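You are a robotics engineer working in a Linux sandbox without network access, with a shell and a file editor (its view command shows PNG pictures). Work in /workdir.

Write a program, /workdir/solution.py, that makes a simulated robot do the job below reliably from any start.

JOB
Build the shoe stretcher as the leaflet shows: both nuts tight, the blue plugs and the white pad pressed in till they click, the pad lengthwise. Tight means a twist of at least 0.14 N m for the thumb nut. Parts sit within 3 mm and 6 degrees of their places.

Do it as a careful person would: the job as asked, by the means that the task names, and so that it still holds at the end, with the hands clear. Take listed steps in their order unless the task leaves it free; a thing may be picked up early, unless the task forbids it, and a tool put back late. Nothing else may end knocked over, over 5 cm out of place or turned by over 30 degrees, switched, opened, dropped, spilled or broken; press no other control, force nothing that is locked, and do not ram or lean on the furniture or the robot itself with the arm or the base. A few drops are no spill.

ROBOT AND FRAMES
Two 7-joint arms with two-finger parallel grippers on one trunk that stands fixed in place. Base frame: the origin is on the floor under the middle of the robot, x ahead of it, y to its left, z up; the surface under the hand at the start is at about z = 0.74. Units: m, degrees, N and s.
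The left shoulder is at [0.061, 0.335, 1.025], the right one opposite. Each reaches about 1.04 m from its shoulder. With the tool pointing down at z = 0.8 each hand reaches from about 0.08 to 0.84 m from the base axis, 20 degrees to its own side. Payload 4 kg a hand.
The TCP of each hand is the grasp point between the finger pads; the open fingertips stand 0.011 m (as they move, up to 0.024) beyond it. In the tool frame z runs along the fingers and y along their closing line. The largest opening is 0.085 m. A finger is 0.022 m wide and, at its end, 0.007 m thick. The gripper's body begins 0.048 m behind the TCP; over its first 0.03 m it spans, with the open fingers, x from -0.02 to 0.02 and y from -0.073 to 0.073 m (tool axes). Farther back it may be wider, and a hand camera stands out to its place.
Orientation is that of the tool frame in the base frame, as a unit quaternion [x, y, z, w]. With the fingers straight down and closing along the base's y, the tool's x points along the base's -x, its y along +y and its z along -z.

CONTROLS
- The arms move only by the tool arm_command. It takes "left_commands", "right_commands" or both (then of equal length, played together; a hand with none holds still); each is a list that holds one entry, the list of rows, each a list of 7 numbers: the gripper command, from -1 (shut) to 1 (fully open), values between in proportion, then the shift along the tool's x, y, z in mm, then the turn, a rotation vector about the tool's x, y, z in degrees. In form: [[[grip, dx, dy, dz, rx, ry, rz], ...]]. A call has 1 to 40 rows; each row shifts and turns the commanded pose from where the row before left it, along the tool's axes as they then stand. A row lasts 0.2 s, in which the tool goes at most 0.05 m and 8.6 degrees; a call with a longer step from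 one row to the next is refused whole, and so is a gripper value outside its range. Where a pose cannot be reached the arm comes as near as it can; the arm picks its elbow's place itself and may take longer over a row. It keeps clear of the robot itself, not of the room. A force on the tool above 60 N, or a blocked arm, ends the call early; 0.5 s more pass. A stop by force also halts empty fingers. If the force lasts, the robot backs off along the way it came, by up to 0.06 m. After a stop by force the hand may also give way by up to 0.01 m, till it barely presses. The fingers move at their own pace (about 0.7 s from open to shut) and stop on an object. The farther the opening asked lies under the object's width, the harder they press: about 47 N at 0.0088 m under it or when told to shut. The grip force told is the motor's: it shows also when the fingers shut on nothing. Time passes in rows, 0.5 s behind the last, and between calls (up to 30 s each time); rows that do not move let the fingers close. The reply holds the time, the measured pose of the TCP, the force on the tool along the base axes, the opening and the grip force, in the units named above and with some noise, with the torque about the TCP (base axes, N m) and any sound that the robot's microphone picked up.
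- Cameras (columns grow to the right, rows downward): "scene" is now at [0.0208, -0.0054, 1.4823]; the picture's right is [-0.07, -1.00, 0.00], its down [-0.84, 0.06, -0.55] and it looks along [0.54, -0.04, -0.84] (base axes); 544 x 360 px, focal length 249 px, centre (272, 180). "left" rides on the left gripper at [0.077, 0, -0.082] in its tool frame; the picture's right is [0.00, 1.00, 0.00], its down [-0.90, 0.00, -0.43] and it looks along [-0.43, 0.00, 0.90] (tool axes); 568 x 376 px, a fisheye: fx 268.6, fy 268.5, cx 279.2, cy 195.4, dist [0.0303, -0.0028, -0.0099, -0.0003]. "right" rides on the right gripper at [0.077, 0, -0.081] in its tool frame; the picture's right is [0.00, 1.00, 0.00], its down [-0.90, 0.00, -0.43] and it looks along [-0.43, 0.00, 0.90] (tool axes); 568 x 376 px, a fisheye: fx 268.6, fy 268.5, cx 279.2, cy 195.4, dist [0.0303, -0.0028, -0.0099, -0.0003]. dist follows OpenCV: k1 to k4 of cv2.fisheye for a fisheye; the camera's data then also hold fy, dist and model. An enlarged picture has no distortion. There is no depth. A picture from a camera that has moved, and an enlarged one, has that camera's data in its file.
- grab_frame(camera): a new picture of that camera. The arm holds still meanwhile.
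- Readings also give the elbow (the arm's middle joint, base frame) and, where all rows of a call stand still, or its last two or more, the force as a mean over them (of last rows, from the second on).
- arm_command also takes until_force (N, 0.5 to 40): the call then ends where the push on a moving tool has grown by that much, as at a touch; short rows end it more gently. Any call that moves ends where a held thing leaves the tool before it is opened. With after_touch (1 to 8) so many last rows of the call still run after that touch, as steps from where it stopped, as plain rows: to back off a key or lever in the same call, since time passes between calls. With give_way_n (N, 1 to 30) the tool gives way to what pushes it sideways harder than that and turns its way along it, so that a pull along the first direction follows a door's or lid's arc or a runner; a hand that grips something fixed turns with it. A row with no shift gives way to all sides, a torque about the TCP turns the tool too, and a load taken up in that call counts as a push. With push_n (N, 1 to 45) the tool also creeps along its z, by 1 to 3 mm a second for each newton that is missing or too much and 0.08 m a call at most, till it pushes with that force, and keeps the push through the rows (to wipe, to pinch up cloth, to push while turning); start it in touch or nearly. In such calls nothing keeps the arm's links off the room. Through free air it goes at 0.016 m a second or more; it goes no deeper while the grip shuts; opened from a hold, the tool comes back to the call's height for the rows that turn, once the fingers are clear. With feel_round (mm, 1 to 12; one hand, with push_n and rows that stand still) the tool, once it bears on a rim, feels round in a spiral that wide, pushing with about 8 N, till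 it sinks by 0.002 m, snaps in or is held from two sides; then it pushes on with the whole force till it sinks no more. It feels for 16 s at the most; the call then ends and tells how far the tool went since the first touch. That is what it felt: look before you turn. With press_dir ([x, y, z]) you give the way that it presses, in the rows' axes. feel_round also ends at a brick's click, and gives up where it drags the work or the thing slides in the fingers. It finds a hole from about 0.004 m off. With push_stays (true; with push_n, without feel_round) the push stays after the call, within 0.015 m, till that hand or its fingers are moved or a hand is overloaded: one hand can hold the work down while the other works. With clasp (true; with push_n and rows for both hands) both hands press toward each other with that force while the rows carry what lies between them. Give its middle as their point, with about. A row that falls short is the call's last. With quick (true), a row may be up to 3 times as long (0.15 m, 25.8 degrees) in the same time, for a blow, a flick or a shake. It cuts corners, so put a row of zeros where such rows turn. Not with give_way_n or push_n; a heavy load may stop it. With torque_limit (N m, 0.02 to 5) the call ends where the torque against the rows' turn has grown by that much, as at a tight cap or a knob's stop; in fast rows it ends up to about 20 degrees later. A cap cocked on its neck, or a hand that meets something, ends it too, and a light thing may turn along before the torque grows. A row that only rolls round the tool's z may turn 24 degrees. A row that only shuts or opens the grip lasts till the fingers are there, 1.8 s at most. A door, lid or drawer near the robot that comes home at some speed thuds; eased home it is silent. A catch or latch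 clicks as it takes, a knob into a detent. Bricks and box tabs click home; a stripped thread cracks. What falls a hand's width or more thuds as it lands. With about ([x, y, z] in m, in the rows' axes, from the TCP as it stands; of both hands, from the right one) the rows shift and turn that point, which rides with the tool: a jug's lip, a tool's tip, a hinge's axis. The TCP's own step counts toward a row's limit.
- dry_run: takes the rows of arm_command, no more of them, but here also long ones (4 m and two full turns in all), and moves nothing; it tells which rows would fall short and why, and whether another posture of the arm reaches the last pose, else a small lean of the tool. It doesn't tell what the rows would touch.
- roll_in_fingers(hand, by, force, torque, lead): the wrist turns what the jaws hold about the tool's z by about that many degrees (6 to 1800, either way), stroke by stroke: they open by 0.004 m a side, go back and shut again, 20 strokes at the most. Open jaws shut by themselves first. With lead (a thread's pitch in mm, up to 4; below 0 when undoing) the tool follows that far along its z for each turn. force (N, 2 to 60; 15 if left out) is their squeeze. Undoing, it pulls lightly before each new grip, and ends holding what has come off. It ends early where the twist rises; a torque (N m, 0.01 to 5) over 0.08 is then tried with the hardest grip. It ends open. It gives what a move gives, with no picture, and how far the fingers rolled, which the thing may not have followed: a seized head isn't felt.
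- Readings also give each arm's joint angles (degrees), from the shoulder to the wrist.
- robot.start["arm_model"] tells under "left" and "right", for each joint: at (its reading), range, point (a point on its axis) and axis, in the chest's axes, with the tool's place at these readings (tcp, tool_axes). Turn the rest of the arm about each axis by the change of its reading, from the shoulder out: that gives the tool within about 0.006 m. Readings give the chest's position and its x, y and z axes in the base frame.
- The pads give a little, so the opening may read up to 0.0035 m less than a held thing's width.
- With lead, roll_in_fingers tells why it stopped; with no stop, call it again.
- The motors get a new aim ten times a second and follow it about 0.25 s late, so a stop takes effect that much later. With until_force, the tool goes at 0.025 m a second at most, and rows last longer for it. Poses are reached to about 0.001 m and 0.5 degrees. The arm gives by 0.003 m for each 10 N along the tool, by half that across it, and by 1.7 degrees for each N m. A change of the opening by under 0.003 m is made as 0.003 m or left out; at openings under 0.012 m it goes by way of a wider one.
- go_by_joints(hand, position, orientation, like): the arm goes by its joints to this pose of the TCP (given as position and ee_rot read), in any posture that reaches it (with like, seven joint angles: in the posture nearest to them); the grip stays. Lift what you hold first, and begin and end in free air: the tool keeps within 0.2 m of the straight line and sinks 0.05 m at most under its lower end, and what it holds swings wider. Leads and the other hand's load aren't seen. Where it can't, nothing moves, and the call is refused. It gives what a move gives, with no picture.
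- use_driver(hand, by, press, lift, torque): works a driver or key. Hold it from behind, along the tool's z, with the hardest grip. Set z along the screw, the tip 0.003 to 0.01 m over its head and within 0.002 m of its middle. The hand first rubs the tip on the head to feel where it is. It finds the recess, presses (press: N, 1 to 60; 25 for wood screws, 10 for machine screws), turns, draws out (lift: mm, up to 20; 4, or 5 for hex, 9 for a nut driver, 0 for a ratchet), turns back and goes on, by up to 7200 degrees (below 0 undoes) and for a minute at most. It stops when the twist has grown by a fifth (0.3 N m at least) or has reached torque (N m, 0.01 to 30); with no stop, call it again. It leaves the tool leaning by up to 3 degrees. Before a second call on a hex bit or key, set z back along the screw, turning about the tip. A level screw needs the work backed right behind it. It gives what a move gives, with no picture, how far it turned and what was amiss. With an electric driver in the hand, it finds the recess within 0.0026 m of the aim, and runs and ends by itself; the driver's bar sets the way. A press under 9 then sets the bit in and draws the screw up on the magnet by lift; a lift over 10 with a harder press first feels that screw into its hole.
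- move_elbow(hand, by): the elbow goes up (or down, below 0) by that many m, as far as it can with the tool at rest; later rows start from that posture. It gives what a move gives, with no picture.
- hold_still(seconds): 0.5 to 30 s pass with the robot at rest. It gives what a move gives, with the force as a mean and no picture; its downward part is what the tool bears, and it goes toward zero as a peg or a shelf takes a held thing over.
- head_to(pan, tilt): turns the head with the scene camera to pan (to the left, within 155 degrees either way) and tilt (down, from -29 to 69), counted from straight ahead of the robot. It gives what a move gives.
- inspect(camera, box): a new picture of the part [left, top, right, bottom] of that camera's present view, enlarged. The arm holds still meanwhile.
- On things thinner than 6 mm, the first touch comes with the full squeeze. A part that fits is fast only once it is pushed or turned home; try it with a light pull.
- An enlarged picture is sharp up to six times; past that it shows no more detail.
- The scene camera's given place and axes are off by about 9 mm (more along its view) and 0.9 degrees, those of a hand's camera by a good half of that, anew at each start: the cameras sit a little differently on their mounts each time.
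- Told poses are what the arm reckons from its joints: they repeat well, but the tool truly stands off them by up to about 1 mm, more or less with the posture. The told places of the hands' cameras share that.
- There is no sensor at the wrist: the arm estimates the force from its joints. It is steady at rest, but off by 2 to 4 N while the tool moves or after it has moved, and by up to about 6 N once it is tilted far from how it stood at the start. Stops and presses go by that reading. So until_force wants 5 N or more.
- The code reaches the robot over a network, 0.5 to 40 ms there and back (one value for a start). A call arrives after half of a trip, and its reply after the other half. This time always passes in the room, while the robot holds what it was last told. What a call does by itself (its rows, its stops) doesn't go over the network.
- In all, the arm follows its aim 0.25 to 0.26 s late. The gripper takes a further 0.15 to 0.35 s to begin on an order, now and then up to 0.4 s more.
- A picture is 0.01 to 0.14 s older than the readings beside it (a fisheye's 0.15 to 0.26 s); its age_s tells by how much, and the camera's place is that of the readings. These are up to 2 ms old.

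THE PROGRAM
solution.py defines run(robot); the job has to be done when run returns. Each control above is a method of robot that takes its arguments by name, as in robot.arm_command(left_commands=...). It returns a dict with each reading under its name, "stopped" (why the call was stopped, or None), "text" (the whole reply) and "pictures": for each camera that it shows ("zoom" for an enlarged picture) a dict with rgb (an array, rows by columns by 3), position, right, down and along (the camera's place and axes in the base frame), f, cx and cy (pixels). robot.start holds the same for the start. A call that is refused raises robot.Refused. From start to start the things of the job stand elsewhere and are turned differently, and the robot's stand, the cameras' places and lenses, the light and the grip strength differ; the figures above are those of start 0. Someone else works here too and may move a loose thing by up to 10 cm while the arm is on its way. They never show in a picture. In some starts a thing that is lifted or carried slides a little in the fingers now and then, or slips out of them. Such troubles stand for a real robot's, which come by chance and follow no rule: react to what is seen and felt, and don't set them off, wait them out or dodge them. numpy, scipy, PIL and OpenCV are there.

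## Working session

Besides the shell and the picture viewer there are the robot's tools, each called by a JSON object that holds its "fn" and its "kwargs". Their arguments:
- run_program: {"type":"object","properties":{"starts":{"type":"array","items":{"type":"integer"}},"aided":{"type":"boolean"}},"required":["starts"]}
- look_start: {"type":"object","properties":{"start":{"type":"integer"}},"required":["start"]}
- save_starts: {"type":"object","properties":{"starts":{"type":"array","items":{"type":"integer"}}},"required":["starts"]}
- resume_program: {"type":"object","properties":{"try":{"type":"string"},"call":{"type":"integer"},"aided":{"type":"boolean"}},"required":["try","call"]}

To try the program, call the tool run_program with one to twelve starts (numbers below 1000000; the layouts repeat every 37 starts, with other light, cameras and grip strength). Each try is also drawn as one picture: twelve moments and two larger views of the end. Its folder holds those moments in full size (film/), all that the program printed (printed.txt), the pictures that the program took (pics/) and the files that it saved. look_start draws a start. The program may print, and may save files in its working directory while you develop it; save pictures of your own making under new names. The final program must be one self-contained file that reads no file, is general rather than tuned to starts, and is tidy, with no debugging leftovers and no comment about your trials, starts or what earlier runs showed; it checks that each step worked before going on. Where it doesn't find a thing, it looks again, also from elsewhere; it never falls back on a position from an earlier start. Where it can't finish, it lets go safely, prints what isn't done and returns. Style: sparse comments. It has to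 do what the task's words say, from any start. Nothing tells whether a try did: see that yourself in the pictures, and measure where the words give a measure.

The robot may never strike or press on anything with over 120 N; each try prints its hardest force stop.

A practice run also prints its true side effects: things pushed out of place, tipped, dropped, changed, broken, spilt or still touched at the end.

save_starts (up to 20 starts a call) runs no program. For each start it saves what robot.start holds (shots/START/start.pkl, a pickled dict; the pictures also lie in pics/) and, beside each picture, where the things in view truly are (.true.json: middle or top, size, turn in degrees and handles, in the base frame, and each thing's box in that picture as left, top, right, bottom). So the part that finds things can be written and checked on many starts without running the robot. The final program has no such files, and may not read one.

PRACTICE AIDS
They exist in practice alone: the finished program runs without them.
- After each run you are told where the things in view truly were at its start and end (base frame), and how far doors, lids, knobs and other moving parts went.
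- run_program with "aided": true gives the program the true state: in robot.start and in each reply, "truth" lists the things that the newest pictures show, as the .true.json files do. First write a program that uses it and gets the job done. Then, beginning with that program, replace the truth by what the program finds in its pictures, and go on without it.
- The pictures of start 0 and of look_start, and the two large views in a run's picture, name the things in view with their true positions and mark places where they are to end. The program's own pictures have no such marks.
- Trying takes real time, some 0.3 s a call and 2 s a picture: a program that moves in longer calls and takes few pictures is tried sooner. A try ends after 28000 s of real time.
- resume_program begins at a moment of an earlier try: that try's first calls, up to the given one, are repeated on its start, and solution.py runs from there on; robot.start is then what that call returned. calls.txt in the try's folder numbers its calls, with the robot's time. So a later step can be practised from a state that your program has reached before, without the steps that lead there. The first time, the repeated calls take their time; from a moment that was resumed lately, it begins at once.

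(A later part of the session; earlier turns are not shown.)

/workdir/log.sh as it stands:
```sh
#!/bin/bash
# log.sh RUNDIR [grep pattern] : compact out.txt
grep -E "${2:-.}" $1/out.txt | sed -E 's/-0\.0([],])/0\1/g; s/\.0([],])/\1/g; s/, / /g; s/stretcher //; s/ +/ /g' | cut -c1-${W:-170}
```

```bash
cd /workdir && sed -n 1,345p src/h_job.py
```

```text
# ---------------------------------------------------------------- the job

SNUG, TIGHT = 0.07, 0.35
TRIES = 20

# How high a plug or the pad stands in its socket before it clicks.
PROUD = 4.0

# Shifts of the aim, in the tool's frame, with which a part is offered to its pins.
OFFERS = [(0, 0)] + [(x * sign, y * sign) for x, y in ((1.3, 0), (0.7, 1.2), (-0.7, 1.2), (2.6, 0), (2, 1.2), (-2, 1.2))
                     for sign in (1, -1)]

# Where the fingertips push a part home, and their opening.
PRESSING = {SPINDLE: ((-25, 0, 4), 0), HEEL: ((2, 0, 46), 0), LEFT_TOE: ((24, 0, 34), 0), RIGHT_TOE: ((24, 0, 34), 0),
            SPACER: ((0, 0, 8), 11), PLATE: ((0, 0, 4.8), 0), PLUG: ((0, 0, 13), 0), PAD: ((0, 0, 14.5), 0)}


def camera_over(hand, target, distance, yaw, slant=0.0):
    """The tool pose that puts the camera this far from target, looking down or slanted outward."""
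    return pointing_down(target, yaw) @ turn(Y, 25.5 + slant) @ CAMERA_AXES @ shift(0, 0, -distance) @ inv(hand.mount)


def look_ahead(hand, shape, pose):
    """A picture, in the tool's frame, of a part between or before the fingers."""
    centre = apply(pose, shape.centre)
    return hand.shoot_ahead(centre, shape.radius + 10) if shape.radius < 50 else hand.shoot_ahead([25, 0, centre[2]], 70)


class Builder:
    def __init__(self, robot):
        self.robot, self.world = robot, World()
        self.hands = [Hand(robot, name) for name in HANDS]
        self.searches, self.attempt = 0, 1
        self.offers, self.chance = itertools.cycle(OFFERS), np.random.default_rng(0)

    @property
    def bar(self):
        return self.world.all(BAR)[0]

    def other(self, hand):
        return self.hands[hand is self.hands[0]]

    # ---- moving

    def go(self, hand, goal):
        """Follow a free way toward goal; tells whether the hand got there."""
        other = self.other(hand)
        if hand.follow(route(hand, goal, Obstacles(self.world, [hand.load], [hand_cloud(other.pose, other.width)])), 3):
            hand.stuck = True
            raise Trouble(f"the {hand.name} arm was stopped on its way")
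        dbg('   travel',hand.name,delta(goal,hand.pose),hand.reading('joint angles').round(),best_posture(hand.name,goal).round())
        return np.less(gap(hand.pose, goal), (4, 2)).all()

    def travel(self, hand, goal, alone=True):
        for _ in range(2):
            if alone:
                self.park(self.other(hand))
            if self.go(hand, goal) or (np.less(gap(hand.pose, goal), (12, 5)).all() and self.go(hand, goal)):
                return
            hand.stuck = True
            if not alone:
                break
        raise Trouble(f"the {hand.name} arm fell short")

    def untwist(self, hand):
        other = self.other(hand)
        if gap(other.pose, other.home)[0] > 40:
            self.go(other, other.upright(other.home[:3, 3]) if other.twisted else other.home)
        self.go(hand, hand.upright(hand.clearing))
        dbg('   >> untwist',hand.name,hand.twisted)
        if hand.twisted:
            hand.repose()

    def park(self, hand):
        for either in reversed(self.hands):
            if either.twisted:
                self.untwist(either)
        if gap(hand.pose, hand.home)[0] > 40:
            self.travel(hand, hand.home, alone=False)

    def withdraw(self):
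        """Get both hands clear of whatever they touch, keeping their loads."""
        for hand in sorted(self.hands, key=lambda hand: bool(hand.load)):
            if gap(hand.pose, hand.home)[0] > 40 and hand.level < TABLE + 200:
                if hand.load:
                    hand.rise(np.clip(TABLE + 110 - hand.level, 0, 70), 5, 1)
                else:
                    hand.release(5)
                    hand.move(hand.pose @ shift(0, 0, -55), 10, 1)

    # ---- looking

    def survey(self, aside=0 * X):
        """Wide pictures of the whole table."""
        views = []
        for hand in sorted(self.hands, key=lambda hand: hand.twisted):
            if hand.twisted:
                with contextlib.suppress(self.robot.Refused):
                    hand.repose()
            home = shift(0, 0, 130) @ hand.home
            raised = shift(0, 0, max(home[2, 3] - hand.level, 0)) @ hand.pose
            hand.opening = OPEN
            hand.follow(between(hand.pose, raised, 40, 8) + hand.arc(raised, home))
        for hand in self.hands:
            for x, y, slant in ((730, 440, 0), (730, 150, 0), (450, 150, -15), (450, 440, -15)):
                target = aside + [x, y * SIDE[hand.name], TABLE]
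                hand.follow(hand.arc(hand.pose, camera_over(hand, target, 450, 0, slant), 45), 3)
                if hand.mount is hand.told_mount:
                    hand.find_mount()
                views.append(hand.shoot(target, 292))
            for view in views[-4:]:
                view.camera = view.tool @ hand.mount
        return views

    def view_from(self, target, aside):
        """Bring a camera high over a place, this far aside if it can get there; returns its hand."""
        obstacles, inward = Obstacles(self.world), unit(([600, 0, 0] - target) * [1, 1, 0])
        options = []
        for hand, off, yaw, slant in itertools.product(self.hands, (0, 90, 180), (0, 30, -30), (-30, -15, 0, 15, 30)):
            T = camera_over(hand, target + aside + inward * off, 380, yaw, slant)
            cost = abs(slant) / 5 + off / 10 + gap(hand.pose, T)[0] / 100 - target[1] * SIDE[hand.name] / 50
            options.append((cost + strain(hand.name, T), hand, T))
        best = cheapest(options, lambda option: 0 if obstacles.clearance(*option[1:], OPEN) > 20 else np.inf)
        if not best:
            raise Trouble("no hand can look there")
        _, hand, T = best
        hand.opening = OPEN
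        self.travel(hand, T)
        return hand

    def look_around(self, target, radius):
        """Two pictures of a place, each time from elsewhere."""
        aside = apply(turn(Z, 70 * self.searches), X)
        return [self.view_from(target, aside * far).shoot(target, radius) for far in (70, -70)]

    def search(self):
        """Look where things were last seen, and all over the table if a part is still missing; then look closer at what was found."""
        self.searches += 1
        known, places = list(self.world.things), list(self.world.last_seen)
        for k, place in enumerate(places):
            if all(np.linalg.norm(place - other) > 80 for other in places[:k]):
                self.world.update(self.look_around(place, 220))
        if set(self.world.missing()) - set(FIXTURES):
            for hand in self.hands:
                self.park(hand)
            self.world.update(self.survey(apply(turn(Z, 70 * self.searches), X) * [25, 60, 0]))
        self.world.last_seen = []
        for thing in self.world.others(*known):
            if thing.shape not in FIXTURES:
                self.world.confirm(thing, self.look_around(thing.centre, thing.shape.radius + 30), close=True, least=0.35)
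        dbg('searched; missing',[s.name for s in self.world.missing()])

    def look_at(self, hand, thing):
        """Measure a lying thing from close by, and in case of doubt from a second place as well."""
        def shoot():
            target = thing.centre if thing.shape.radius < 100 else apply(hand.pose, [30, 0, 70])
            return hand.shoot(target, min(thing.shape.radius + 16, 130))

        views = [shoot()]
        if thing.height > 3 or (thing.shape is not BAR and 0.25 < self.world.refit(thing, views)[1] < CERTAIN):
            obstacles = Obstacles(self.world)
            options = [(strain(hand.name, T), T) for T in (hand.pose @ shift(x, y, -15) for x, y in grid((-30, -10), (-35, 35)))]
            if aside := cheapest(options, lambda option: 0 if obstacles.clearance(hand, option[1], hand.width) > 15 else np.inf):
                hand.move(aside[1], 15, 3)
                views.append(shoot())
        if not self.world.confirm(thing, views, close=True, least=0.5):
            raise Trouble(f"the {thing.shape.name} is not where it was")

    def measure_hold(self, hand):
        """Measure how the load sits in the fingers; returns by how much it has tilted."""
        shape, before = hand.load.shape, hand.hold
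        view = look_ahead(hand, shape, before)
        if shape.small and in_sight(shape, before, view) < 0.3:
            return 0.0
        outline, pivot = outline_of(shape, plain=shape.small), np.array([0, 0, fingertip(hand.width) - 5])
        kept = refine(outline, [view], before, (1.5, 0.5, 0.5 if shape.small else 0.03, 0.1, 0.1, 3), (4, 2, 1, 0.7, 0.5), pivot)
        depths = np.arange(np.clip(pivot[2] + 4 - apply(before, shape.corners)[:, 2].min(), 1, 10))
        slid = best_fit(outline, [view], turned(before, pivot, Y, range(-24, 25, 4)), grid(range(-9, 10), [0], depths),
                        0.7, (3, 0.5, 0.3, 0.3, 6, 2), pivot=pivot)
        dbg('hold',shape.name,view.n,'kept',delta(hand.hold,kept[0],pivot),round(kept[1],2),'slid',delta(hand.hold,slid[0],pivot),round(slid[1],2))
        hold, share = slid if slid[1] > kept[1] + 0.18 else kept
        if share > 0.4:
            hand.hold = hold
            hand.load.pose = hand.pose @ hold
        return angle(before[:3, 2], hand.hold[:3, 2])

    def measure_work(self, hand, step):
        """Measure the stretcher around a seat. The toe halves have play, so for a socket only its own half counts."""
        self.world.put_work(self.bar.pose)
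        target = apply(self.bar.pose, step.seat[:3, 3] * [1, 0.3, 1] + step.entry * Z / 2)
        view = hand.shoot(target, 130 if step.shape is SPINDLE else 60)
        parts = [part for part in self.world.work if (part.seat is not step.seat or part.fast)
                 and (step.shape not in PUSH_FITS or part.seat[1, 3] * step.seat[1, 3] > 0)]
        outline = outline_of_work(parts, self.world.others(*parts))
        T, share = best_fit(outline, [view], turned(self.bar.pose, target, Z, (-3, -1.5, 0, 1.5, 3)),
                            grid(range(-7, 8), range(-7, 8), [0]), 1, (3, 3, 0.1, 0.02, 0.02, 2), 2, target)
        dbg('work',view.n,delta(self.bar.pose,T,target),round(share,2))
        if share < 0.75:
            if not self.world.find_work([hand.shoot(target, 400)]):
                raise Trouble("the bar is not where it was", self.bar)
            if share < 0.4 or gap(T @ step.seat, self.bar.pose @ step.seat)[0] > 5:
                return view
        self.world.put_work(T)
        return view

    def measure_height(self, hand, step):
        """How far above its seat the part of this step sits."""
        thing = self.world.on_seat(step.seat)
        view = self.measure_work(hand, step)
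        outline = outline_of(step.shape, self.world.others(thing), step.shape.small or step.shape is SPINDLE)
        slack = 0.3, 0.3, 0.5, 0.3, 0.3, 1.5
        low, high = (best_fit(outline, [view], [shift(0, 0, z) @ thing.pose for z in heights], np.zeros((1, 3)), 1, slack)
                     for heights in ([0], np.arange(4, step.entry + 2, 2)))
        dbg('height',view.n,delta(thing.pose,low[0]),round(low[1],2),delta(thing.pose,high[0])[2],round(high[1],2))
        T, share = high if high[1] > low[1] + (0.15 if thing.fast else 0.05) else low
        if share > 0.5:
            return (T - thing.pose)[2, 3]
        if thing.fast:
            return 0.0
        thing.seat = None
        raise Trouble(f"the {step.shape.name} is not in its place", thing)

    # ---- taking and putting down

    def pick(self, grasp):
        hand, thing = grasp.hand, grasp.thing
        hand.opening = min(grasp.width + 30, OPEN)
        self.travel(hand, grasp.pose @ shift(0, 0, -65 if thing.shape is BAR else -50))
        before = thing.pose
        self.look_at(hand, thing)
        if gap(before, thing.pose)[1] > 30 or angle(before[2, :3], thing.pose[2, :3]) > 12:
            raise Trouble(f"the {thing.shape.name} lies otherwise than thought")
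        grasp = grasp._replace(pose=thing.pose @ inv(before) @ grasp.pose)
        room, tightness = approach_room(Obstacles(self.world, [thing]), grasp)
        if tightness == np.inf:
            raise Trouble(f"the {thing.shape.name} is hemmed in")
        hand.opening = min(grasp.width + room, OPEN)
        # Fingers that shut on the rim of a head would shoot the part away, so they slide up to it along the stem.
        first = shift(*thing.pose[:2, 2] * -3.5 * grasp.on_stem) @ grasp.pose
        hand.move(first @ shift(0, 0, -48), settle=2)
        if not hand.move(first, 5, 2, until_force=9) and grasp.on_stem:
            hand.set_opening(grasp.width + 5, 2)
            hand.move(grasp.pose, 2, 2, until_force=9)
        dbg('pick',hand.name,thing.shape.name,thing.centre,'lean',angle(grasp.pose[:3,2],-Z).round(),grasp.use,room,delta(grasp.pose,hand.pose),hand.reply['stopped'])
        if gap(hand.pose, grasp.pose)[0] > 2.5:
            raise Trouble(f"the fingers met something over the {thing.shape.name}", thing)
        hand.grasp(thing, grasp.pose, grasp.hold, grasp.width)
        hand.rise(60 if self.world.work and np.linalg.norm((thing.centre - self.bar.centre)[:2]) < 140 else 25, 10)

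    def put_down(self, hand, places):
        thing, obstacles = hand.load, Obstacles(self.world, [hand.load])
        place = first_place(hand, hand.hold, hand.width, places, obstacles)
        if place is None:
            raise Trouble(f"there is no place for the {thing.shape.name}")
        self.travel(hand, shift(0, 0, 20) @ place @ inv(hand.hold))
        self.measure_hold(hand)
        hand.move(shift(0, 0, -0.5) @ place @ inv(hand.hold), 3, 1, until_force=9)
        hand.release(14)
        hand.move(hand.pose @ shift(0, 0, -55), 20)

    def put_aside(self, hand, takers):
        shape = hand.load.shape
        rank, spin = next_rest(shape, hand.hold)
        rest = shape.lying_on(hand.hold[2, :3]) if rank is None else shape.rests[rank] @ turn(Z, spin)
        self.put_down(hand, resting_places(self.world, hand.load, hand, takers, rest))

    def shove(self, hand, first, last, drags):
        hand.opening = 0
        self.travel(hand, first @ shift(0, 0, -55))
        touched = hand.move(first, 5, 1, until_force=9)
        if drags:
            hand.follow([], 5, push_n=9)
            hand.move(last @ inv(first) @ hand.pose, 4, push_n=9)
            hand.ease_off()
        elif not touched:
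            hand.move(last, 5, 1, until_force=9)
        dbg('pick-drag' if drags else 'pick-push',hand.name,first[:3,3],delta(first,hand.pose),hand.reply['stopped'])
        hand.move(hand.pose @ shift(0, 0, -55), 10)

    def plan_grasp(self, things, fitters, places):
        """The best grasp of one of these things that gets it to a fitter, or else to a better place or way of lying."""
        shape, obstacles = things[0].shape, {thing: Obstacles(self.world, [thing]) for thing in things}
        options = []
        for grasp in (grasp for thing in things for grasp in grasps(self.hands, thing)):
            cost = grasp.cost + self.chance.uniform(0, 3 * max(self.attempt - 2, 0))
            if grasp.use == "pass" and shape not in PUSH_FITS:
                options.append(grasp._replace(cost=cost + 20))
            elif grasp.use != "carry" and (grasp.hand if grasp.use == "fit" else self.other(grasp.hand)) in fitters:
                options.append(grasp._replace(cost=cost))
            else:
                options.append(grasp._replace(cost=cost + 12, use="carry"))

        @functools.cache
        def places_for(thing, hand, rank, spin):
            return [] if rank is None else places(thing, hand, rest=shape.rests[rank] @ turn(Z, spin))

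        def extra_cost(grasp):
            cost = approach_room(obstacles[grasp.thing], grasp)[1]
            if cost < np.inf and grasp.use == "carry":
                rank, spin = next_rest(shape, grasp.hold)
                free = places_for(grasp.thing, grasp.hand, rank, spin)
                place = first_place(grasp.hand, grasp.hold, grasp.width, free, obstacles[grasp.thing])
                return np.inf if place is None else cost + 15 * rank
            return cost

        grasp = cheapest(options, extra_cost)
        if not grasp:
            if self.attempt > 1 and (move := freeing_move(self.world, self.hands, things[0], self.chance)):
                self.shove(*move)
            raise Trouble(f"no grasp reaches the {shape.name}", things[0])
        return grasp

    def seat_poses(self, hand, step, hold):
        """The ways a hand can bring a part so held onto its seat, as (cost, seat)."""
        for spin in step.shape.spins:
            seat = step.seat @ turn(Z, spin)
            T = self.bar.pose @ seat @ inv(hold)
            cost = max(strain(hand.name, T), strain(hand.name, shift(0, 0, step.entry + 35) @ T))
            if cost < np.inf:
                yield cost + 2 * (T[:3, 0] @ self.bar.pose[:3, 0]), seat

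    def fetch(self, step):
        """Get a part for this step into a hand that can fit it."""
        shape = step.shape
        fitters = [hand for hand in self.hands if any(self.seat_poses(hand, step, fitting_hold(shape)))]
        takers = [self.other(hand) for hand in fitters] if shape in PUSH_FITS else fitters
        if not self.world.loose(shape):
            raise Trouble(f"the {shape.name} was not found")
        if not fitters:
            raise Trouble(f"the place for the {shape.name} is out of reach", self.bar)
        for _ in range(5):
            grasp = self.plan_grasp(self.world.loose(shape), fitters, functools.partial(resting_places, self.world, takers=takers))
            self.pick(grasp)
            hand = self.pass_over(grasp.hand) if grasp.use == "pass" else grasp.hand
            if grasp.use == "fit" or (grasp.use == "pass" and shape in PUSH_FITS):
                return hand
            self.put_aside(hand, takers)
        raise Trouble(f"the {shape.name} cannot be taken the right way")

    def pass_over(self, giver):
        taker, thing, shape = self.other(giver), giver.load, giver.load.shape
        width, hold = TAKING_GRIP[shape].width, fitting_hold(shape, TAKING_GRIP)
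        T, _, spin = meeting(self.world, giver, taker)
        self.travel(giver, T)
        self.measure_hold(giver)
```

```bash
cd /workdir && sed -n 346,680p src/h_job.py
```

```text
        thing.pose = thing.pose @ turn(Z, spin)
        taker.opening = width + 30
        self.travel(taker, thing.pose @ inv(hold) @ shift(0, 0, -70), alone=False)
        taker.move(thing.pose @ inv(hold) @ shift(0, 0, -22 if shape.small else -35), 15, 3)
        expected = inv(taker.pose) @ thing.pose
        fingers = Shape("fingers", None, [block(*box.T) for box in gripper_boxes(giver.width)[:6]])
        outline = outline_of(shape, [Thing(fingers, inv(taker.pose) @ giver.pose)], shape.small)
        poses = turned(expected, expected[:3, 3], Z, [0] if shape.spins is ROUND else range(-12, 13, 3))
        seen, share = best_fit(outline, [look_ahead(taker, shape, expected)], poses, grid(range(-7, 8), range(-7, 8), [0]), 0.7,
                               (0.7, 0.7, 0.7, 0.3, 0.3, 0.3 if shape.spins is ROUND else 3))
        dbg('pass',_N[0],delta(expected,seen),round(share,2),T[:3,2].round(1),taker.pose[:3,2].round(1))
        if share < 0.45:
            raise Trouble(f"the {shape.name} has turned in the fingers")
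        goal = taker.pose @ seen @ inv(hold)
        taker.opening = width + 12
        taker.move(goal @ shift(0, 0, (inv(goal) @ taker.pose)[2, 3]), settle=1)
        taker.move(goal, 4, 2, until_force=9)
        if gap(taker.pose, goal)[0] > 3:
            raise Trouble(f"the fingers met something before the {shape.name}")
        taker.grasp(thing, goal, hold, width)
        dbg('both',taker.width,giver.width,taker.reading('force'),delta(goal,taker.pose))
        giver.release(16)
        giver.move(giver.pose @ shift(0, 0, -70), 15)
        return taker

    def place_bar(self):
        if not self.world.all(BAR):
            raise Trouble("the bar was not found")
        bar = self.bar
        sites = building_sites(self.world, bar)
        if not sites:
            raise Trouble("there is no room to build")
        dbg('site',sites[0][:2,3],heading(sites[0][:3,0]))
        if gap(sites[0], bar.pose) > (0.1, 0.1):
            grasp = self.plan_grasp([bar], [], lambda *_, rest: sites)
            self.pick(grasp)
            self.put_down(grasp.hand, sites)
            grasp.hand.set_opening(OPEN, 3)
            self.look_at(grasp.hand, bar)
        bar.seat = np.eye(4)

    # ---- fitting

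    def hover(self, hands, step, hold, height, back=0):
        """Bring the best placed of these hands over a seat; returns it and the seat, turned as suits that hand."""
        options = [(cost + gap(hand.pose, self.bar.pose @ seat)[0] / 50, hand, seat)
                   for hand in hands for cost, seat in self.seat_poses(hand, step, hold)]
        if not options:
            raise Trouble(f"the place for the {step.shape.name} is out of reach")
        _, hand, seat = min(options, key=lambda option: option[0])
        self.travel(hand, shift(0, 0, height) @ self.bar.pose @ seat @ inv(hold) @ shift(-back))
        return hand, seat

    def aim(self, hand, step):
        """Bring the load over its pins and measure both; returns the tool's pose for the seated part."""
        for _ in range(3):
            if angle(hand.hold[:3, 2], -Z) > 20:
                raise Trouble(f"the {step.shape.name} has tilted in the fingers")
            _, seat = self.hover([hand], step, hand.hold, step.entry + 28, 4 if step.shape.small else 22)
            expected = self.bar.pose @ seat
            self.measure_hold(hand)
            self.measure_work(hand, step)
            if np.less(gap(expected, self.bar.pose @ seat), (10, 6)).all():
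                break
        return self.bar.pose @ seat @ inv(hand.hold)

    def sinks_to(self, hand, level, slack):
        """Lower the load gently; tells whether it went along. A toe half that catches tilts in the fingers unfelt."""
        hand.rise(level - hand.level, 1.5, 1, until_force=7)
        dbg('  sinks',round(hand.level-level,1),hand.reading('force'))
        return hand.level < level + slack and (hand.load.shape not in TOES or self.measure_hold(hand) < 4.5)

    def offer(self, hand, step, seated):
        """Try the load on its pins or in its socket; tells whether it went on."""
        hand.close_in(shift(0, 0, step.entry + 2) @ seated)
        hand.snapped = False
        hand.spiral((1.4, 0), 3, seated[2, 3] + step.entry - 2.5)
        level = hand.level
        if step.shape in PUSH_FITS:
            # The pad also sinks a little when it tips over on the socket's rim.
            return hand.press(16) or hand.level < level - (3.5 if step.shape is PAD else 1)
        return self.sinks_to(hand, seated[2, 3] + step.entry - 8, 5.3)

    def enter(self, hand, step):
        """Offer the load with one aim after another till it goes on; returns the tool's pose for the seated part."""
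        for count in range(len(OFFERS)):
            if count % 3 == 0 or step.shape in TOES:
                seated = self.aim(hand, step)
            offset = next(self.offers)
            T = seated @ shift(*hand.bias + offset)
            dbg('aimed',offset,hand.bias)
            if self.offer(hand, step, T):
                hand.bias, self.offers = np.clip(hand.bias + np.divide(offset, 2), -1.3, 1.3), itertools.cycle(OFFERS)
                return T
            hand.rise(T[2, 3] + step.entry + 10 - hand.level, 5, 1)
        raise Trouble(f"the {step.shape.name} does not go on")

    def slide_down(self, hand, step, seated):
        """Lower the load along its pins; tells whether it got far enough to be let go."""
        shoulder_level = seated[2, 3] + step.entry - THREAD
        if step.shape not in (SPINDLE, HEEL):
            # The studs have a shoulder below their thread, which only a well centred part passes.
            hand.spiral((2.4, 0), 4, shoulder_level + 1.5)
            hand.spiral((1, 0), 3, shoulder_level - 2.5)
        if step.shape in TOES:
            down = self.sinks_to(hand, shoulder_level - 8, 4) and hand.lower(seated[2, 3] + 8)
        else:
            down = hand.lower(seated[2, 3])
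        state(self,hand,seated,'seated')
        return down or hand.level < seated[2, 3] + (12 if step.shape in TOES else 3.5)

    def slide_on(self, hand, step):
        for _ in range(3):
            seated = self.enter(hand, step)
            if self.slide_down(hand, step, seated):
                return
            hand.rise(seated[2, 3] + step.entry + 10 - hand.level, 4, 1)
        raise Trouble(f"the {step.shape.name} sticks on its pins")

    def snap_in(self, hand):
        """Push the load into its socket; the fingers keep it straight."""
        hand.load.fast = hand.press(25, 32, 39, 45)
        hand.ease_off()
        hand.release(5)

    def run_down(self, hand):
        """Turn the nut between the fingers till it is snug."""
        nut, hand.load = hand.load, None
        low = (self.bar.pose @ nut.seat @ inv(fitting_hold(NUT)))[:3, 3] + 3 * Z
        for by in (540, 1000, 1000, 1000, 1000):
            stopped = hand.roll(by, SNUG)
            dbg('roll',round(hand.level-low[2]+3,1),stopped,sounds(hand)[:2])
            if stopped:
                nut.fast = "twist" in stopped
                break
            hand.move(pointing_down(low, heading(hand.pose[:3, 0])), 3, 1, until_force=9)

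    def tighten(self, hand, step):
        """Tighten a snug nut while the other hand keeps the stretcher from turning."""
        hold = fitting_hold(NUT)
        helpers = [self.other(turner) for turner in (hand, self.other(hand)) if any(self.seat_poses(turner, step, hold))]
        helper = steadying_pose(self.world, helpers, step.seat)[0]
        if helper is hand:
            hand = self.visit([self.other(helper)], step)
            self.measure_work(hand, step)
        _, T, helper.opening = steadying_pose(self.world, [helper], step.seat)
        self.travel(helper, shift(0, 0, 45) @ T, alone=False)
        before = self.bar.pose
        self.measure_work(hand, step)
        if gap(before @ step.seat, self.bar.pose @ step.seat)[0] > 5:
            raise Trouble("the bar is not where it was", self.bar)
        helper.move(T, 5, 1, until_force=8)
        state(self,helper,T,'steady')
        if gap(helper.pose, T)[0] > 10:
            raise Trouble("the fingers did not get astride the stretcher", self.bar)
        self.reach(hand, step, 1)
        for _ in range(5):
            twisted = "twist" in (hand.roll(240, TIGHT) or "")
            dbg('tight',twisted,sounds(hand)[:2])
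            still = abs(hand.reply.get("fingers rolled", 0)) < 20
            if still:
                break
        if not (twisted and still):
            raise Trouble("the thumb nut does not get tight", self.bar)
        hand.rise(50)
        helper.rise(45)

    def visit(self, hands, step):
        for hand in hands:
            hand.opening = FITTING_GRIP[step.shape].width + 9
        return self.hover(hands, step, fitting_hold(step.shape), 50)[0]

    def reach(self, hand, step, height):
        """Come down on a fitted part, to this height above where it is gripped."""
        T = pointing_down((self.bar.pose @ step.seat @ inv(fitting_hold(step.shape)))[:3, 3] + height * Z, heading(hand.pose[:3, 0]))
        hand.move(shift(0, 0, 20) @ T, 15, 1)
        hand.move(T, 4, 1, until_force=9)

    def regrip(self, hand, thing):
        """Shut the fingers on a fitted part, which no longer counts as fitted if they miss it."""
        seat, thing.seat = thing.seat, None
        hand.grasp(thing, hand.pose, fitting_hold(thing.shape), FITTING_GRIP[thing.shape].width)
        thing.seat = seat

    def mount(self, step):
        hand = self.fetch(step)
        thing = hand.load
        try:
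            (self.enter if step.shape in (NUT, *PUSH_FITS) else self.slide_on)(hand, step)
        except Trouble as trouble:
            # A part that slips out right over its pins may have fallen into place.
            miss = (thing.pose - self.bar.pose @ step.seat)[:3, 3]
            if trouble.lost is thing and np.linalg.norm(miss[:2]) < 6 and miss[2] < step.entry + 35:
                thing.seat = step.seat
            raise
        thing.seat = step.seat
        if step.shape is NUT:
            self.run_down(hand)
        elif step.shape in PUSH_FITS:
            self.snap_in(hand)
        else:
            hand.release(5)
        hand.rise(50, settle=2)
        return hand

    def press_home(self, hand, thing, height, forces=(12, 16)):
        """Push a part down with the fingertips and feel whether it is home."""
        point, opening = PRESSING[thing.shape]
        T = pointing_down(apply(thing.pose, point) + fingertip(opening) * Z, heading(hand.pose[:3, 0]))
        hand.snapped = False
        hand.set_opening(opening, 2)
        hand.move(shift(0, 0, hand.level - T[2, 3]) @ T)
        hand.move(shift(0, 0, height - 1) @ T, 4, 1, until_force=9)
        thing.fast = hand.press(*forces)
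        hand.ease_off()
        height = hand.level - T[2, 3]
        dbg('pressed',thing.shape.name,round(height,1),thing.fast,hand.reading('force'))
        hand.rise(50)
        if abs(height + 0.5) > 2.5 and not thing.fast:
            thing.pose, thing.seat = shift(0, 0, max(height, 0)) @ thing.pose, None
            raise Trouble(f"the {thing.shape.name} does not go home", thing if height < 0 else None)

    def snap_home(self, hand, step):
        """Grip a plug or pad that has not clicked anew and push again; the fingertips are the last resort."""
        thing = self.world.on_seat(step.seat)
        for _ in range(3):
            hand.opening, hand.snapped = FITTING_GRIP[step.shape].width + 9, False
            self.reach(hand, step, PROUD)
            self.regrip(hand, thing)
            self.snap_in(hand)
            hand.rise(50, settle=2)
            self.measure_height(hand, step)
            if thing.fast:
                return
        self.press_home(hand, thing, PROUD, (32, 45))

    def screw_home(self, hand, step, height):
        """Make sure that a nut is snug on the plate; take it off again if it does not get there."""
        nut = self.world.on_seat(step.seat)
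        if height > 3 or not nut.fast:
            self.reach(hand, step, height + 1)
            self.regrip(hand, nut)
            self.run_down(hand)
            hand.rise(50, settle=2)
            height = self.measure_height(hand, step)
        if height > 3 or not nut.fast:
            self.reach(hand, step, height)
            nut.fast = False
            if any(hand.roll(-1080, TIGHT) for _ in range(3)) and hand.width < FITTING_GRIP[NUT].width + 2:
                nut.seat = None
                hand.grasp(nut, hand.pose, fitting_hold(NUT), FITTING_GRIP[NUT].width)
            raise Trouble("the thumb nut does not run down")

    def fit(self, step):
        hand = self.visit(self.hands, step) if self.world.on_seat(step.seat) else self.mount(step)
        thing, height = self.world.on_seat(step.seat), self.measure_height(hand, step)
        if step.shape is NUT:
            self.screw_home(hand, step, height)
            self.tighten(hand, step)
        elif step.shape in PUSH_FITS:
            if not thing.fast:
                self.snap_home(hand, step)
        elif height > 2 or step.shape in TOES or self.attempt > 1:
            self.press_home(hand, thing, height)

    # ---- the whole

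    def insist(self, action, *arguments):
        """Do a step; after trouble, empty the hands, look again and try anew."""
        for attempt in range(1, TRIES + 1):
            try:
                self.attempt = attempt
                if attempt > 1:
                    self.empty_hands()
                    self.find_parts()
                return action(*arguments)
            except (Trouble, self.robot.Refused) as trouble:
                dbg('!! TROUBLE',attempt,trouble,_CALLS[0])
                checkpoint(self,f't{_CALLS[0]}')
                if getattr(trouble, "lost", None):
                    self.world.forget(trouble.lost)
                if attempt == TRIES:
                    raise

    def empty_hands(self):
        self.withdraw()
        for hand in self.hands:
            if hand.load:
                self.put_aside(hand, self.hands)

    def find_parts(self):
        if not self.world.table:
            views = self.survey()
            self.world.find_table(views)
            self.world.find_leaflet(views)
            for tumbled in (False, True):
                self.world.discover(views, tumbled)
            dbg('survey; missing',[s.name for s in self.world.missing()],[h.mount is h.told_mount for h in self.hands])
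        self.search()

    def stand_clear(self):
        for _ in range(3):
            with contextlib.suppress(Trouble, self.robot.Refused):
                self.empty_hands()
                for hand in self.hands:
                    self.park(hand)
                return
        for hand in self.hands:
            if hand.load:
                with contextlib.suppress(Trouble, self.robot.Refused):
                    hand.rise(TABLE - hand.level, 5, until_force=8)
                    hand.release(14)
                    hand.rise(100)


def run(robot):
    builder = Builder(Counted(robot))
    done = 0
    try:
        builder.insist(builder.find_parts)
        checkpoint(builder,'survey')
        builder.insist(builder.place_bar)
        for step in STEPS:
            checkpoint(builder,done)
            builder.insist(builder.fit, step)
            done += 1
        print("The shoe stretcher is built.")
    except (Trouble, robot.Refused) as trouble:
        print(f"Gave up: {trouble}. Not fitted: {', '.join(step.shape.name for step in STEPS[done:])}.")
    builder.stand_clear()
```

```bash
cd /workdir; cat dev/x_refind.py dev/x_drop.py dev/t_world.py; grep "survey; missing" runs/048_start17/out.txt
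```

```text
def run(robot):
    """resume in a try of another build: the checkpoint gives the mounts and a rough world"""
    b=restore(Counted(robot),BLOB); k0=len(b.world.work)-1
    for h in b.hands: h.opening=h.width
    b.withdraw()
    for t in b.world.loose(STEPS[k0].shape): b.world.things.remove(t)
    b.world.last_seen=[apply(b.bar.pose,STEPS[k0].seat[:3,3]*[1,1,0])]
    b.search()
    for k in range(k0,k0+1):
        checkpoint(b,k); b.insist(b.fit,STEPS[k])
    b.stand_clear()
TRIES=7
def truth_of(b,hand,shape):
    r=b.robot.grab_frame(camera=hand.name); out=[]
    tr=r.get('truth') or []
    for o in (tr.get('things',[]) if isinstance(tr,dict) else tr):
        if o['name']==shape.name:
            p=apply(inv(b.bar.pose),np.array(o['centre'])*1000)
            if abs(p[1])<150: out.append((p.round().astype(int).tolist(),o.get('tilt'),round(wrap(o['yaw']-heading(b.bar.pose[:3,0])))))
    return out
def drop(b,step,rng):
    if b.world.on_seat(step.seat): return
    hand=b.fetch(step); thing=hand.load
    _,seat=min(b.seat_poses(hand,step,hand.hold),key=lambda o:o[0],default=(0,step.seat))
    r=30 if step.shape.small else 20
    T=shift(0,0,max(step.entry+28,80-step.seat[2,3]))@b.bar.pose@shift(*rng.uniform(-r,r,2)*[1.4,1])@seat@turn(Z,rng.uniform(-15,15))@inv(hand.hold)
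    b.travel(hand,T); hand.release(14); hand.follow([],6)
    dbg('## DROP',step.shape.name,'call',_CALLS[0],'view',_N[0],truth_of(b,hand,step.shape)); b.world.forget(thing); checkpoint(b,f'td{_CALLS[0]}')
def again(b,*a):
    if b.attempt==1: b.empty_hands(); b.find_parts()
    return a[0](*a[1:])
def recover(b,step):
    b.put_aside(b.fetch(step),b.hands)
def run(robot):
    b=Builder(Counted(robot)); rng=np.random.default_rng(int(abs(robot.start['left_position'][1])*1e4))
    b.insist(b.find_parts); b.insist(b.place_bar)
    for k,n,fit in PLAN:
        step=STEPS[k]; checkpoint(b,k)
        try:
            for _ in range(n): b.insist(again,b,drop,b,step,rng)
            b.insist(again,b,b.fit,step) if fit else b.insist(again,b,recover,b,step)
        except (Trouble,robot.Refused) as e:
            dbg('## FAILED',e); print('failed',k,e)
            if fit: break
    b.stand_clear()
TRIES=7
PLAN=[(0,0,1),(1,0,1),(2,0,1),(3,0,1),(6,2,0),(4,2,0),(7,2,0),(9,2,0),(12,2,0)]
exec(open('/workdir/dev/tools.py').read())
import time,re
sys.path.insert(0,'/workdir'); from tr import things
_ex=World.explain
log=[]
def ex(self,shape,*a):
    r=_ex(self,shape,*a); log.append((shape.name.split()[-2 if 'toe' in shape.name else -1][:5],round(float(r[1]),2))); return r
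World.explain=ex
for d in sys.argv[1:]:
    s=int(re.search(r'start(\d+)',d)[1]); V=Views(d); views=[V[n] for n in V.meta if V.meta[n]['radius']==292][:8]
    t=time.time(); W=World(); W.find_table(views); W.find_leaflet(views); t1=time.time(); log.clear(); W.discover(views,False); W.discover(views,True)
    out=[]
    for o in things(s%37):
        m=[x for x in W.things if x.shape.name.split()[-1]==o['name'].split()[-1] and x.shape.name.split()[0] in o['name']]
        if m:
            x=min(m,key=lambda x:np.linalg.norm(x.centre-np.array(o['centre'])*1000)); e=x.centre-np.array(o['centre'])*1000
            if np.linalg.norm(e)>4: out.append((o['name'],e.round().tolist()))
    lf=W.all(LEAFLET)
    print(s,f'{t1-t:.0f}+{time.time()-t1:.0f}s',W.table.min_bound.round(),W.table.max_bound.round(),lf and lf[0].centre.round(),'MISSING',[m.name for m in W.missing()],out,'low',[l for l in log if 0.45<l[1]<0.75 and l[0]!="cradl"],len(log),flush=True)
survey; missing ['instep pad'] [False, False]
```

{"fn": "resume_program", "kwargs": {"try": "051_start28", "call": 728}}

```text
start 28: the program crashed; ended at 2326 s after 76 calls; force stops 0; side effects: none; picture: runs/054_start28/film.png
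truly, at the start (base frame, m): stretcher bar middle [0.803, 0.086, 0.771], turned -91.0 degrees; stretcher spindle middle [0.616, -0.05, 0.76], turned -90.0 degrees; left toe half middle [0.664, -0.356, 0.757], turned -86.0 degrees; right toe half middle [0.578, -0.375, 0.757], turned -71.0 degrees; heel block middle [0.371, 0.173, 0.763], turned 7.0 degrees; link plate middle [0.7, 0.067, 0.742], turned -31.0 degrees; spacer ring middle [0.498, 0.386, 0.744], turned -81.0 degrees; spacer ring middle [0.561, -0.053, 0.744], turned -20.0 degrees; thumb nut middle [0.438, 0.042, 0.746], turned -59.0 degrees; thumb nut middle [0.716, 0.276, 0.746], turned -118.0 degrees; pressure plug middle [0.655, -0.485, 0.748], turned 134.0 degrees; pressure plug middle [0.498, -0.531, 0.748], turned 46.0 degrees; pressure plug middle [0.552, -0.108, 0.748], turned -102.0 degrees; instep pad middle [0.718, -0.188, 0.752], turned -40.0 degrees
truly, at the end (base frame, m): stretcher bar middle [0.365, -0.105, 0.771], turned -92.0 degrees; stretcher spindle middle [0.366, -0.089, 0.755], turned -92.0 degrees; left toe half middle [0.39, -0.236, 0.761], turned -90.0 degrees; right toe half middle [0.332, -0.235, 0.761], turned -93.0 degrees; heel block middle [0.368, -0.027, 0.767], turned -92.0 degrees; link plate middle [0.363, -0.169, 0.788], turned 88.0 degrees; spacer ring middle [0.387, -0.17, 0.782], turned 124.0 degrees; spacer ring middle [0.339, -0.168, 0.782], turned -115.0 degrees; thumb nut middle [0.339, -0.169, 0.797], turned 139.0 degrees; thumb nut middle [0.387, -0.17, 0.797], turned 81.0 degrees; pressure plug middle [0.384, -0.274, 0.781], turned 121.0 degrees; pressure plug middle [0.336, -0.277, 0.78], turned 6.0 degrees; pressure plug middle [0.393, -0.236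, 0.781], turned 77.0 degrees; instep pad middle [0.361, -0.246, 0.772], turned 88.0 degrees
Traceback (most recent call last):
  File "solution.py", line 2121, in run
    checkpoint(b,k); b.insist(b.fit,STEPS[k])
                     ~~~~~~~~^^^^^^^^^^^^^^^^
  File "solution.py", line 1992, in insist
    return action(*arguments)
  File "solution.py", line 1971, in fit
    hand = self.visit(self.hands, step) if self.world.on_seat(step.seat) else self.mount(step)
                                                                              ~~~~~~~~~~^^^^^^
  File "solution.py", line 1902, in mount
    hand = self.fetch(step)
  File "solution.py", line 1704, in fetch
    self.pick(grasp)
    ~~~~~~~~~^^^^^^^
  File "solution.py", line 1607, in pick
    raise Trouble(f"the {thing.shape.name} is hemmed in")
<run_path>.Trouble: the instep pad is hemmed in
```

```bash
cd /workdir && ./log.sh runs/054_start28 'confirm|TROUBLE|pick|searched|find_work' | head -70; sed -n 1,30p dev/show.py; cat dev/t_plan.py
```

```text
find_work 1 [-17 -0.2 0 0 0 3.6] 0.88
confirm instep pad [3 4] [-0.4 0.3 0 0 0 -2] 0.79
searched; missing []
confirm instep pad [5 6] [-2.5 -1.4 0 0 0 -11.2] 0.82
pick left instep pad [ 358.83 -243.95 782.76] lean 0.0 pass 14 [-0.3 -0.2 0.4 -0.5 -0.1 0.2] None
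!! TROUBLE 1 the fingers missed the instep pad 491
find_work 7 [0.1 0.2 0 0 0 0.1] 0.81
confirm instep pad [9 10] [1.1 0.7 2.2 23 -168.7 45.2] 0.85
searched; missing []
!! TROUBLE 2 no grasp reaches the instep pad 502
find_work 11 [0 -0.2 0 0 0 0.1] 0.85
confirm instep pad [13 14] [-1.4 -0.2 0 0 0 6.6] 0.83
searched; missing []
!! TROUBLE 3 no grasp reaches the instep pad 510
find_work 15 [0 0.1 0 0 0 0] 0.85
confirm instep pad [17 18] [0.6 0.1 0 0 0 -1.5] 0.97
searched; missing []
!! TROUBLE 4 no grasp reaches the instep pad 518
find_work 19 [0 0.1 0 0 0 -0.2] 0.84
confirm instep pad [21 22] [-0.6 0.5 0 0 0 1] 0.88
searched; missing []
confirm instep pad [23 24] [-1.9 -1.3 -4.2 0 0 -6.3] 0.82
!! TROUBLE 5 the instep pad is hemmed in 531
searched; missing []
!! TROUBLE 6 no grasp reaches the instep pad 533
find_work 25 [0.1 -0.2 0 0 0 0.1] 0.8
confirm instep pad [27 28] [-0.3 0.3 0 0 0 1.5] 1.0
searched; missing []
confirm instep pad [29 30] [-2.9 -3.3 -2.1 0 0 -4.5] 0.8
!! TROUBLE 7 the instep pad is hemmed in 549
exec(open('/workdir/dev/tools.py').read())
size=int(os.environ.get('S',400)); ims=[]
for a in sys.argv[1:]:
    if a.isdigit(): ims.append(overlay(V[int(a)],[],size=size))
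    else: V=Views(a)
sheet(ims,W=1650)
"""offline builder from a trouble checkpoint"""
exec(open('/workdir/dev/tools.py').read())
class H(Hand):
    def __init__(s,n,d,p): s.name=n; s.__dict__.update(d); s.T,s.w,s.q=p; s.home=pointing_down([520,440*SIDE[n],TABLE+210],0)
    pose=property(lambda s:s.T); width=property(lambda s:s.w)
    def reading(s,_): return s.q
def load(f):
    st=pickle.load(open(f,'rb')); b=Builder.__new__(Builder); b.world=load_world(f); b.attempt=1; b.chance=np.random.default_rng(0)
    b.hands=[H(n,d,p) for n,d,p in zip(HANDS,st['hands'],st['poses'])]
    for h in b.hands: h.load=None if h.load is None else b.world.things[h.load]
    return b
```

```bash
cd /workdir && python3 dev/show.py runs/054_start28 3 4 5 6 17 18 23 24
```

```text
(no output)
```

View /workdir/v/a.png

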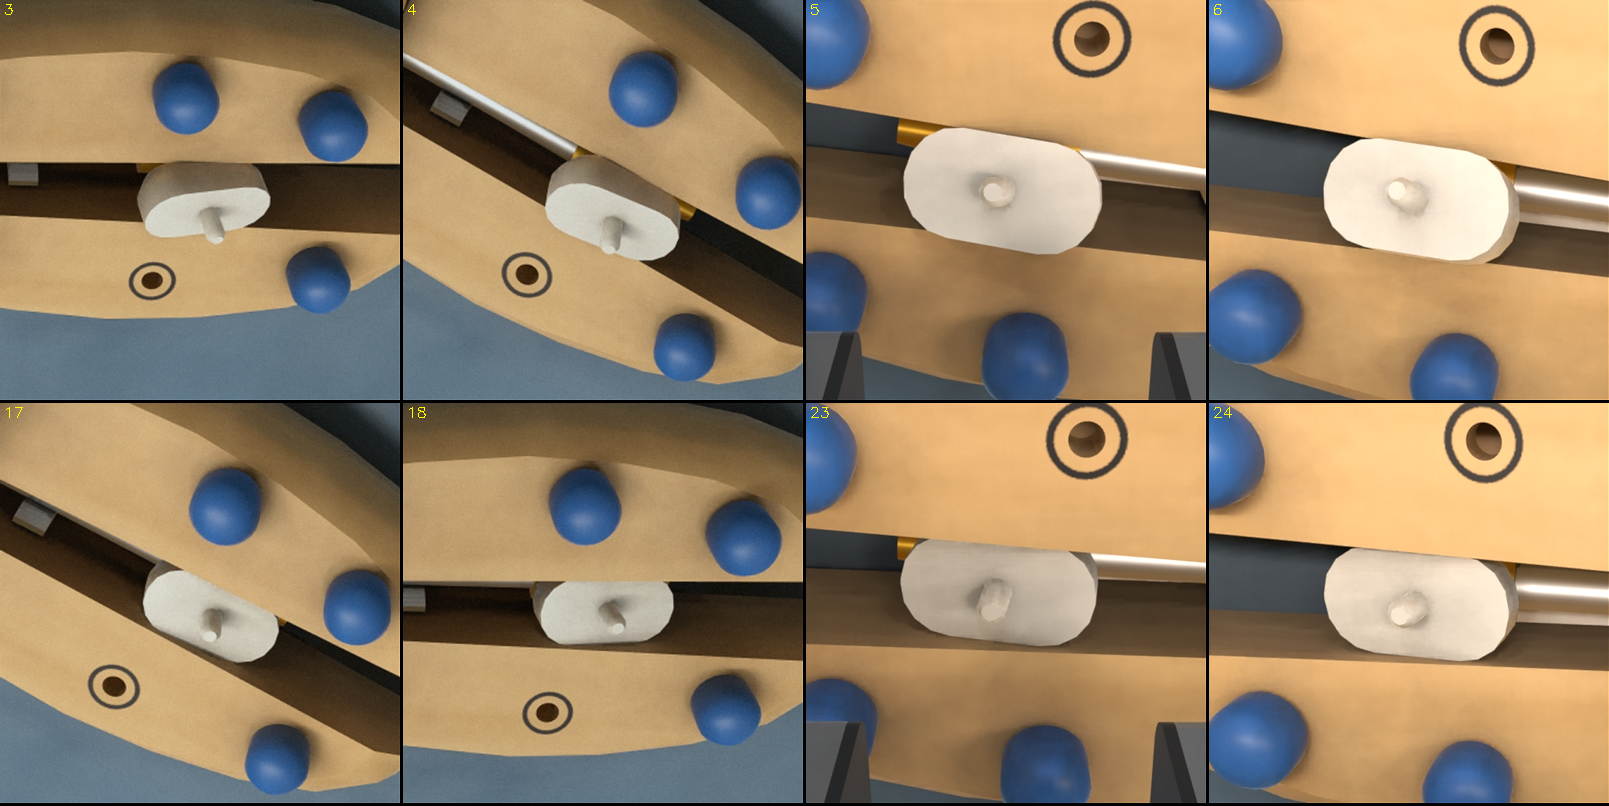

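```bash
cd /workdir && W=200 ./log.sh runs/054_start28 | sed -n 1,22p; cat dev/tools.py | head -70
```

```text
 travel right [-0.3 0 0 -0.1 0 0.2] [ 14. 20. 1. 94. -4. 70. -41.] [ -4. 21. -24. 94. 5. 70. -51.]
 travel right [0.2 0.1 -0.1 0.4 -0.2 -0.5] [ 6. 15. -10. 102. 4. 69. 12.] [-10. 16. -31. 102. 10. 70. 6.]
find_work 1 [-17 -0.2 0 0 0 3.6] 0.88
 travel right [-0.1 0.1 -0.4 -0.3 0.3 0.3] [ 15. 25. -5. 78. 0. 82. -19.] [ 5. 25. -20. 79. 6. 82. -25.]
 travel right [-0.3 0.4 -0.4 -0.2 -0.1 0] [ 5. 14. -9. 93. 4. 77. 15.] [-11. 16. -30. 94. 9. 78. 9.]
 as thought 0.79
confirm instep pad [3 4] [-0.4 0.3 0 0 0 -2] 0.79
searched; missing []
== checkpoint 12 call 481 2266s
 travel right [-0.4 0.4 -1.5 0.2 0.1 0] [-12. 27. 2. 90. -1. 64. 15.] [-26. 28. -19. 89. 10. 64. 5.]
 travel left [1.5 -0.1 0.6 0.1 0.2 0.1] [ 60. 56. -5. 51. 4. 73. 109.] [ 58. 56. -12. 52. 10. 73. 106.]
 as thought 0.82
confirm instep pad [5 6] [-2.5 -1.4 0 0 0 -11.2] 0.82
pick left instep pad [ 358.83 -243.95 782.76] lean 0.0 pass 14 [-0.3 -0.2 0.4 -0.5 -0.1 0.2] None
 grasp 0.0 5 37.8
!! TROUBLE 1 the fingers missed the instep pad 491
 travel left [-0.2 -0.2 2.5 0 0.1 0] [ 13. 30. 41. 90. -21. 68. 32.] [-26. 28. -19. 89. 10. 64. 5.]
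 travel right [1 -0.6 0.6 0.2 0 0] [ 14. 16. -5. 100. -0. 69. -19.] [ -4. 17. -29. 100. 7. 70. -27.]
 travel right [-0.4 0 -0.4 -0.3 0.2 0] [ 7. 26. -8. 84. 5. 75. 14.] [ -0. 27. -20. 84. 10. 75. 9.]
find_work 7 [0.1 0.2 0 0 0 0.1] 0.81
 travel right [-0.2 0 0.2 0.1 -0.2 -0.1] [ 18. 16. -12. 94. 3. 75. -1.] [ 6. 17. -28. 94. 8. 76. -6.]
 travel right [0.2 0.1 0.1 0.1 -0.2 -0.1] [ 7. 25. -8. 81. 5. 79. 15.] [ -1. 26. -20. 81. 10. 80. 10.]
import glob,pickle,os,sys
for _f in sorted(glob.glob('/workdir/src/*.py')): exec(compile(open(_f).read(),_f,'exec'))
np.set_printoptions(precision=2,suppress=True,linewidth=200)
class Views(dict):
    def __init__(s,d):
        s.files=sorted(glob.glob(d+'/pics/*zoom.png'),key=lambda f:int(os.path.basename(f).split('_')[0])); s.meta={}
        with open(d+'/views.pkl','rb') as f:
            while True:
                try: m=pickle.load(f)
                except EOFError: break
                s.meta[m['n']]=m
        s.files=s.files[-len(s.meta):]
    def __missing__(s,n):
        m=s.meta[n]; v=View(dict(m,rgb=cv2.imread(s.files[n-1])[...,::-1].copy()),m['camera'],m['tool'],m['width']); v.m=m; v.n=n
        return v
def rect(v,T,ax,lim,at,k=6,g=10):
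    (a0,a1),(b0,b1)=lim
    A,B=np.meshgrid(np.arange(a0,a1,1/k),np.arange(b1,b0,-1/k))
    P=np.zeros(A.shape+(3,)); i,j='xyz'.index(ax[0]),'xyz'.index(ax[1]); P[...,i]=A;P[...,j]=B;P[...,3-i-j]=at
    u=v.project(apply(T,P)).astype(np.float32); im=cv2.remap(v.rgb,u,None,cv2.INTER_CUBIC); o=im.copy()
    for a in range(int(np.ceil(a0/g))*g,int(a1),g): cv2.line(o,(int(round((a-a0)*k)),0),(int(round((a-a0)*k)),9999),(0,255,0),1)
    for b in range(int(np.ceil(b0/g))*g,int(b1),g): cv2.line(o,(0,int(round((b1-b)*k))),(9999,int(round((b1-b)*k))),(0,255,0),1)
    im=cv2.addWeighted(im,0.7,o,0.3,0)
    for a in range(int(np.ceil(a0/g))*g,int(a1),g): cv2.putText(im,str(a),(int((a-a0)*k)+1,10),0,0.35,(255,255,0))
    for b in range(int(np.ceil(b0/g))*g,int(b1),g): cv2.putText(im,str(b),(0,int((b1-b)*k)-1),0,0.35,(255,255,0))
    cv2.putText(im,f'{v.n} {ax} {at}',(25,im.shape[0]-5),0,0.45,(255,255,255))
    return im
def sheet(ims,out='/workdir/v/a.png',W=1700):
    x=y=h=0;pos=[]
    for i in ims:
        if x+i.shape[1]>W and x: x=0;y+=h;h=0
        pos.append((x,y)); x+=i.shape[1]+3; h=max(h,i.shape[0]+3)
    M=np.zeros((y+h,max(p[0]+i.shape[1] for p,i in zip(pos,ims)),3),np.uint8)
    for (x,y),i in zip(pos,ims): M[y:y+i.shape[0],x:x+i.shape[1]]=i
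    cv2.imwrite(out,M[...,::-1])
def at(x,y,yaw,z=TABLE): return shift(x,y,z)@turn(Z,yaw)
def overlay(v,items,crop=None,size=420,screens=()):
    im=v.rgb
    if crop is None: x0=y0=0; k=size/568
    else:
        u=v.project(apply(items[0][1],items[0][0].corners)); c=(u.min(0)+u.max(0))/2; h=min(np.ptp(u,axis=0).max()/2*crop,284); c=np.clip(c,h,568-h); x0,y0=c-h; k=size/2/h
    im=cv2.warpAffine(im,np.array([[k,0,-x0*k],[0,k,-y0*k]]),(size,size),flags=cv2.INTER_CUBIC)
    for sh,T in items:
        for tone,e in outline_of(sh,screens)(v,T):
            for u in v.project(apply(T,e[:,0])): cv2.circle(im,tuple(((u-[x0,y0])*k*16).round().astype(int)),10,(0,255,0) if tone!='dark' else (255,0,255),-1,cv2.LINE_AA,4)
    cv2.putText(im,str(getattr(v,'n','')),(3,14),0,0.5,(255,255,0))
    return im
def delta(A,B,p=None):
    p=A[:3,3] if p is None else p
    D=B@inv(A); return np.concatenate([apply(D,p)-p,rotvec(D)]).round(2)
def dbg(*a): pass
def load_world(f):
    st=pickle.load(open(f,'rb')); w=World(); SH={s.name:s for s in (*KIT,*FIXTURES)}
    for nm,p,s in st['things']:
        t=Thing(SH[nm],p); t.seat=s if s is None else next((q.seat for q in STEPS if np.allclose(q.seat,s)),s); w.things.append(t)
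    w.table=ConvexHull(st['table']); return w
```

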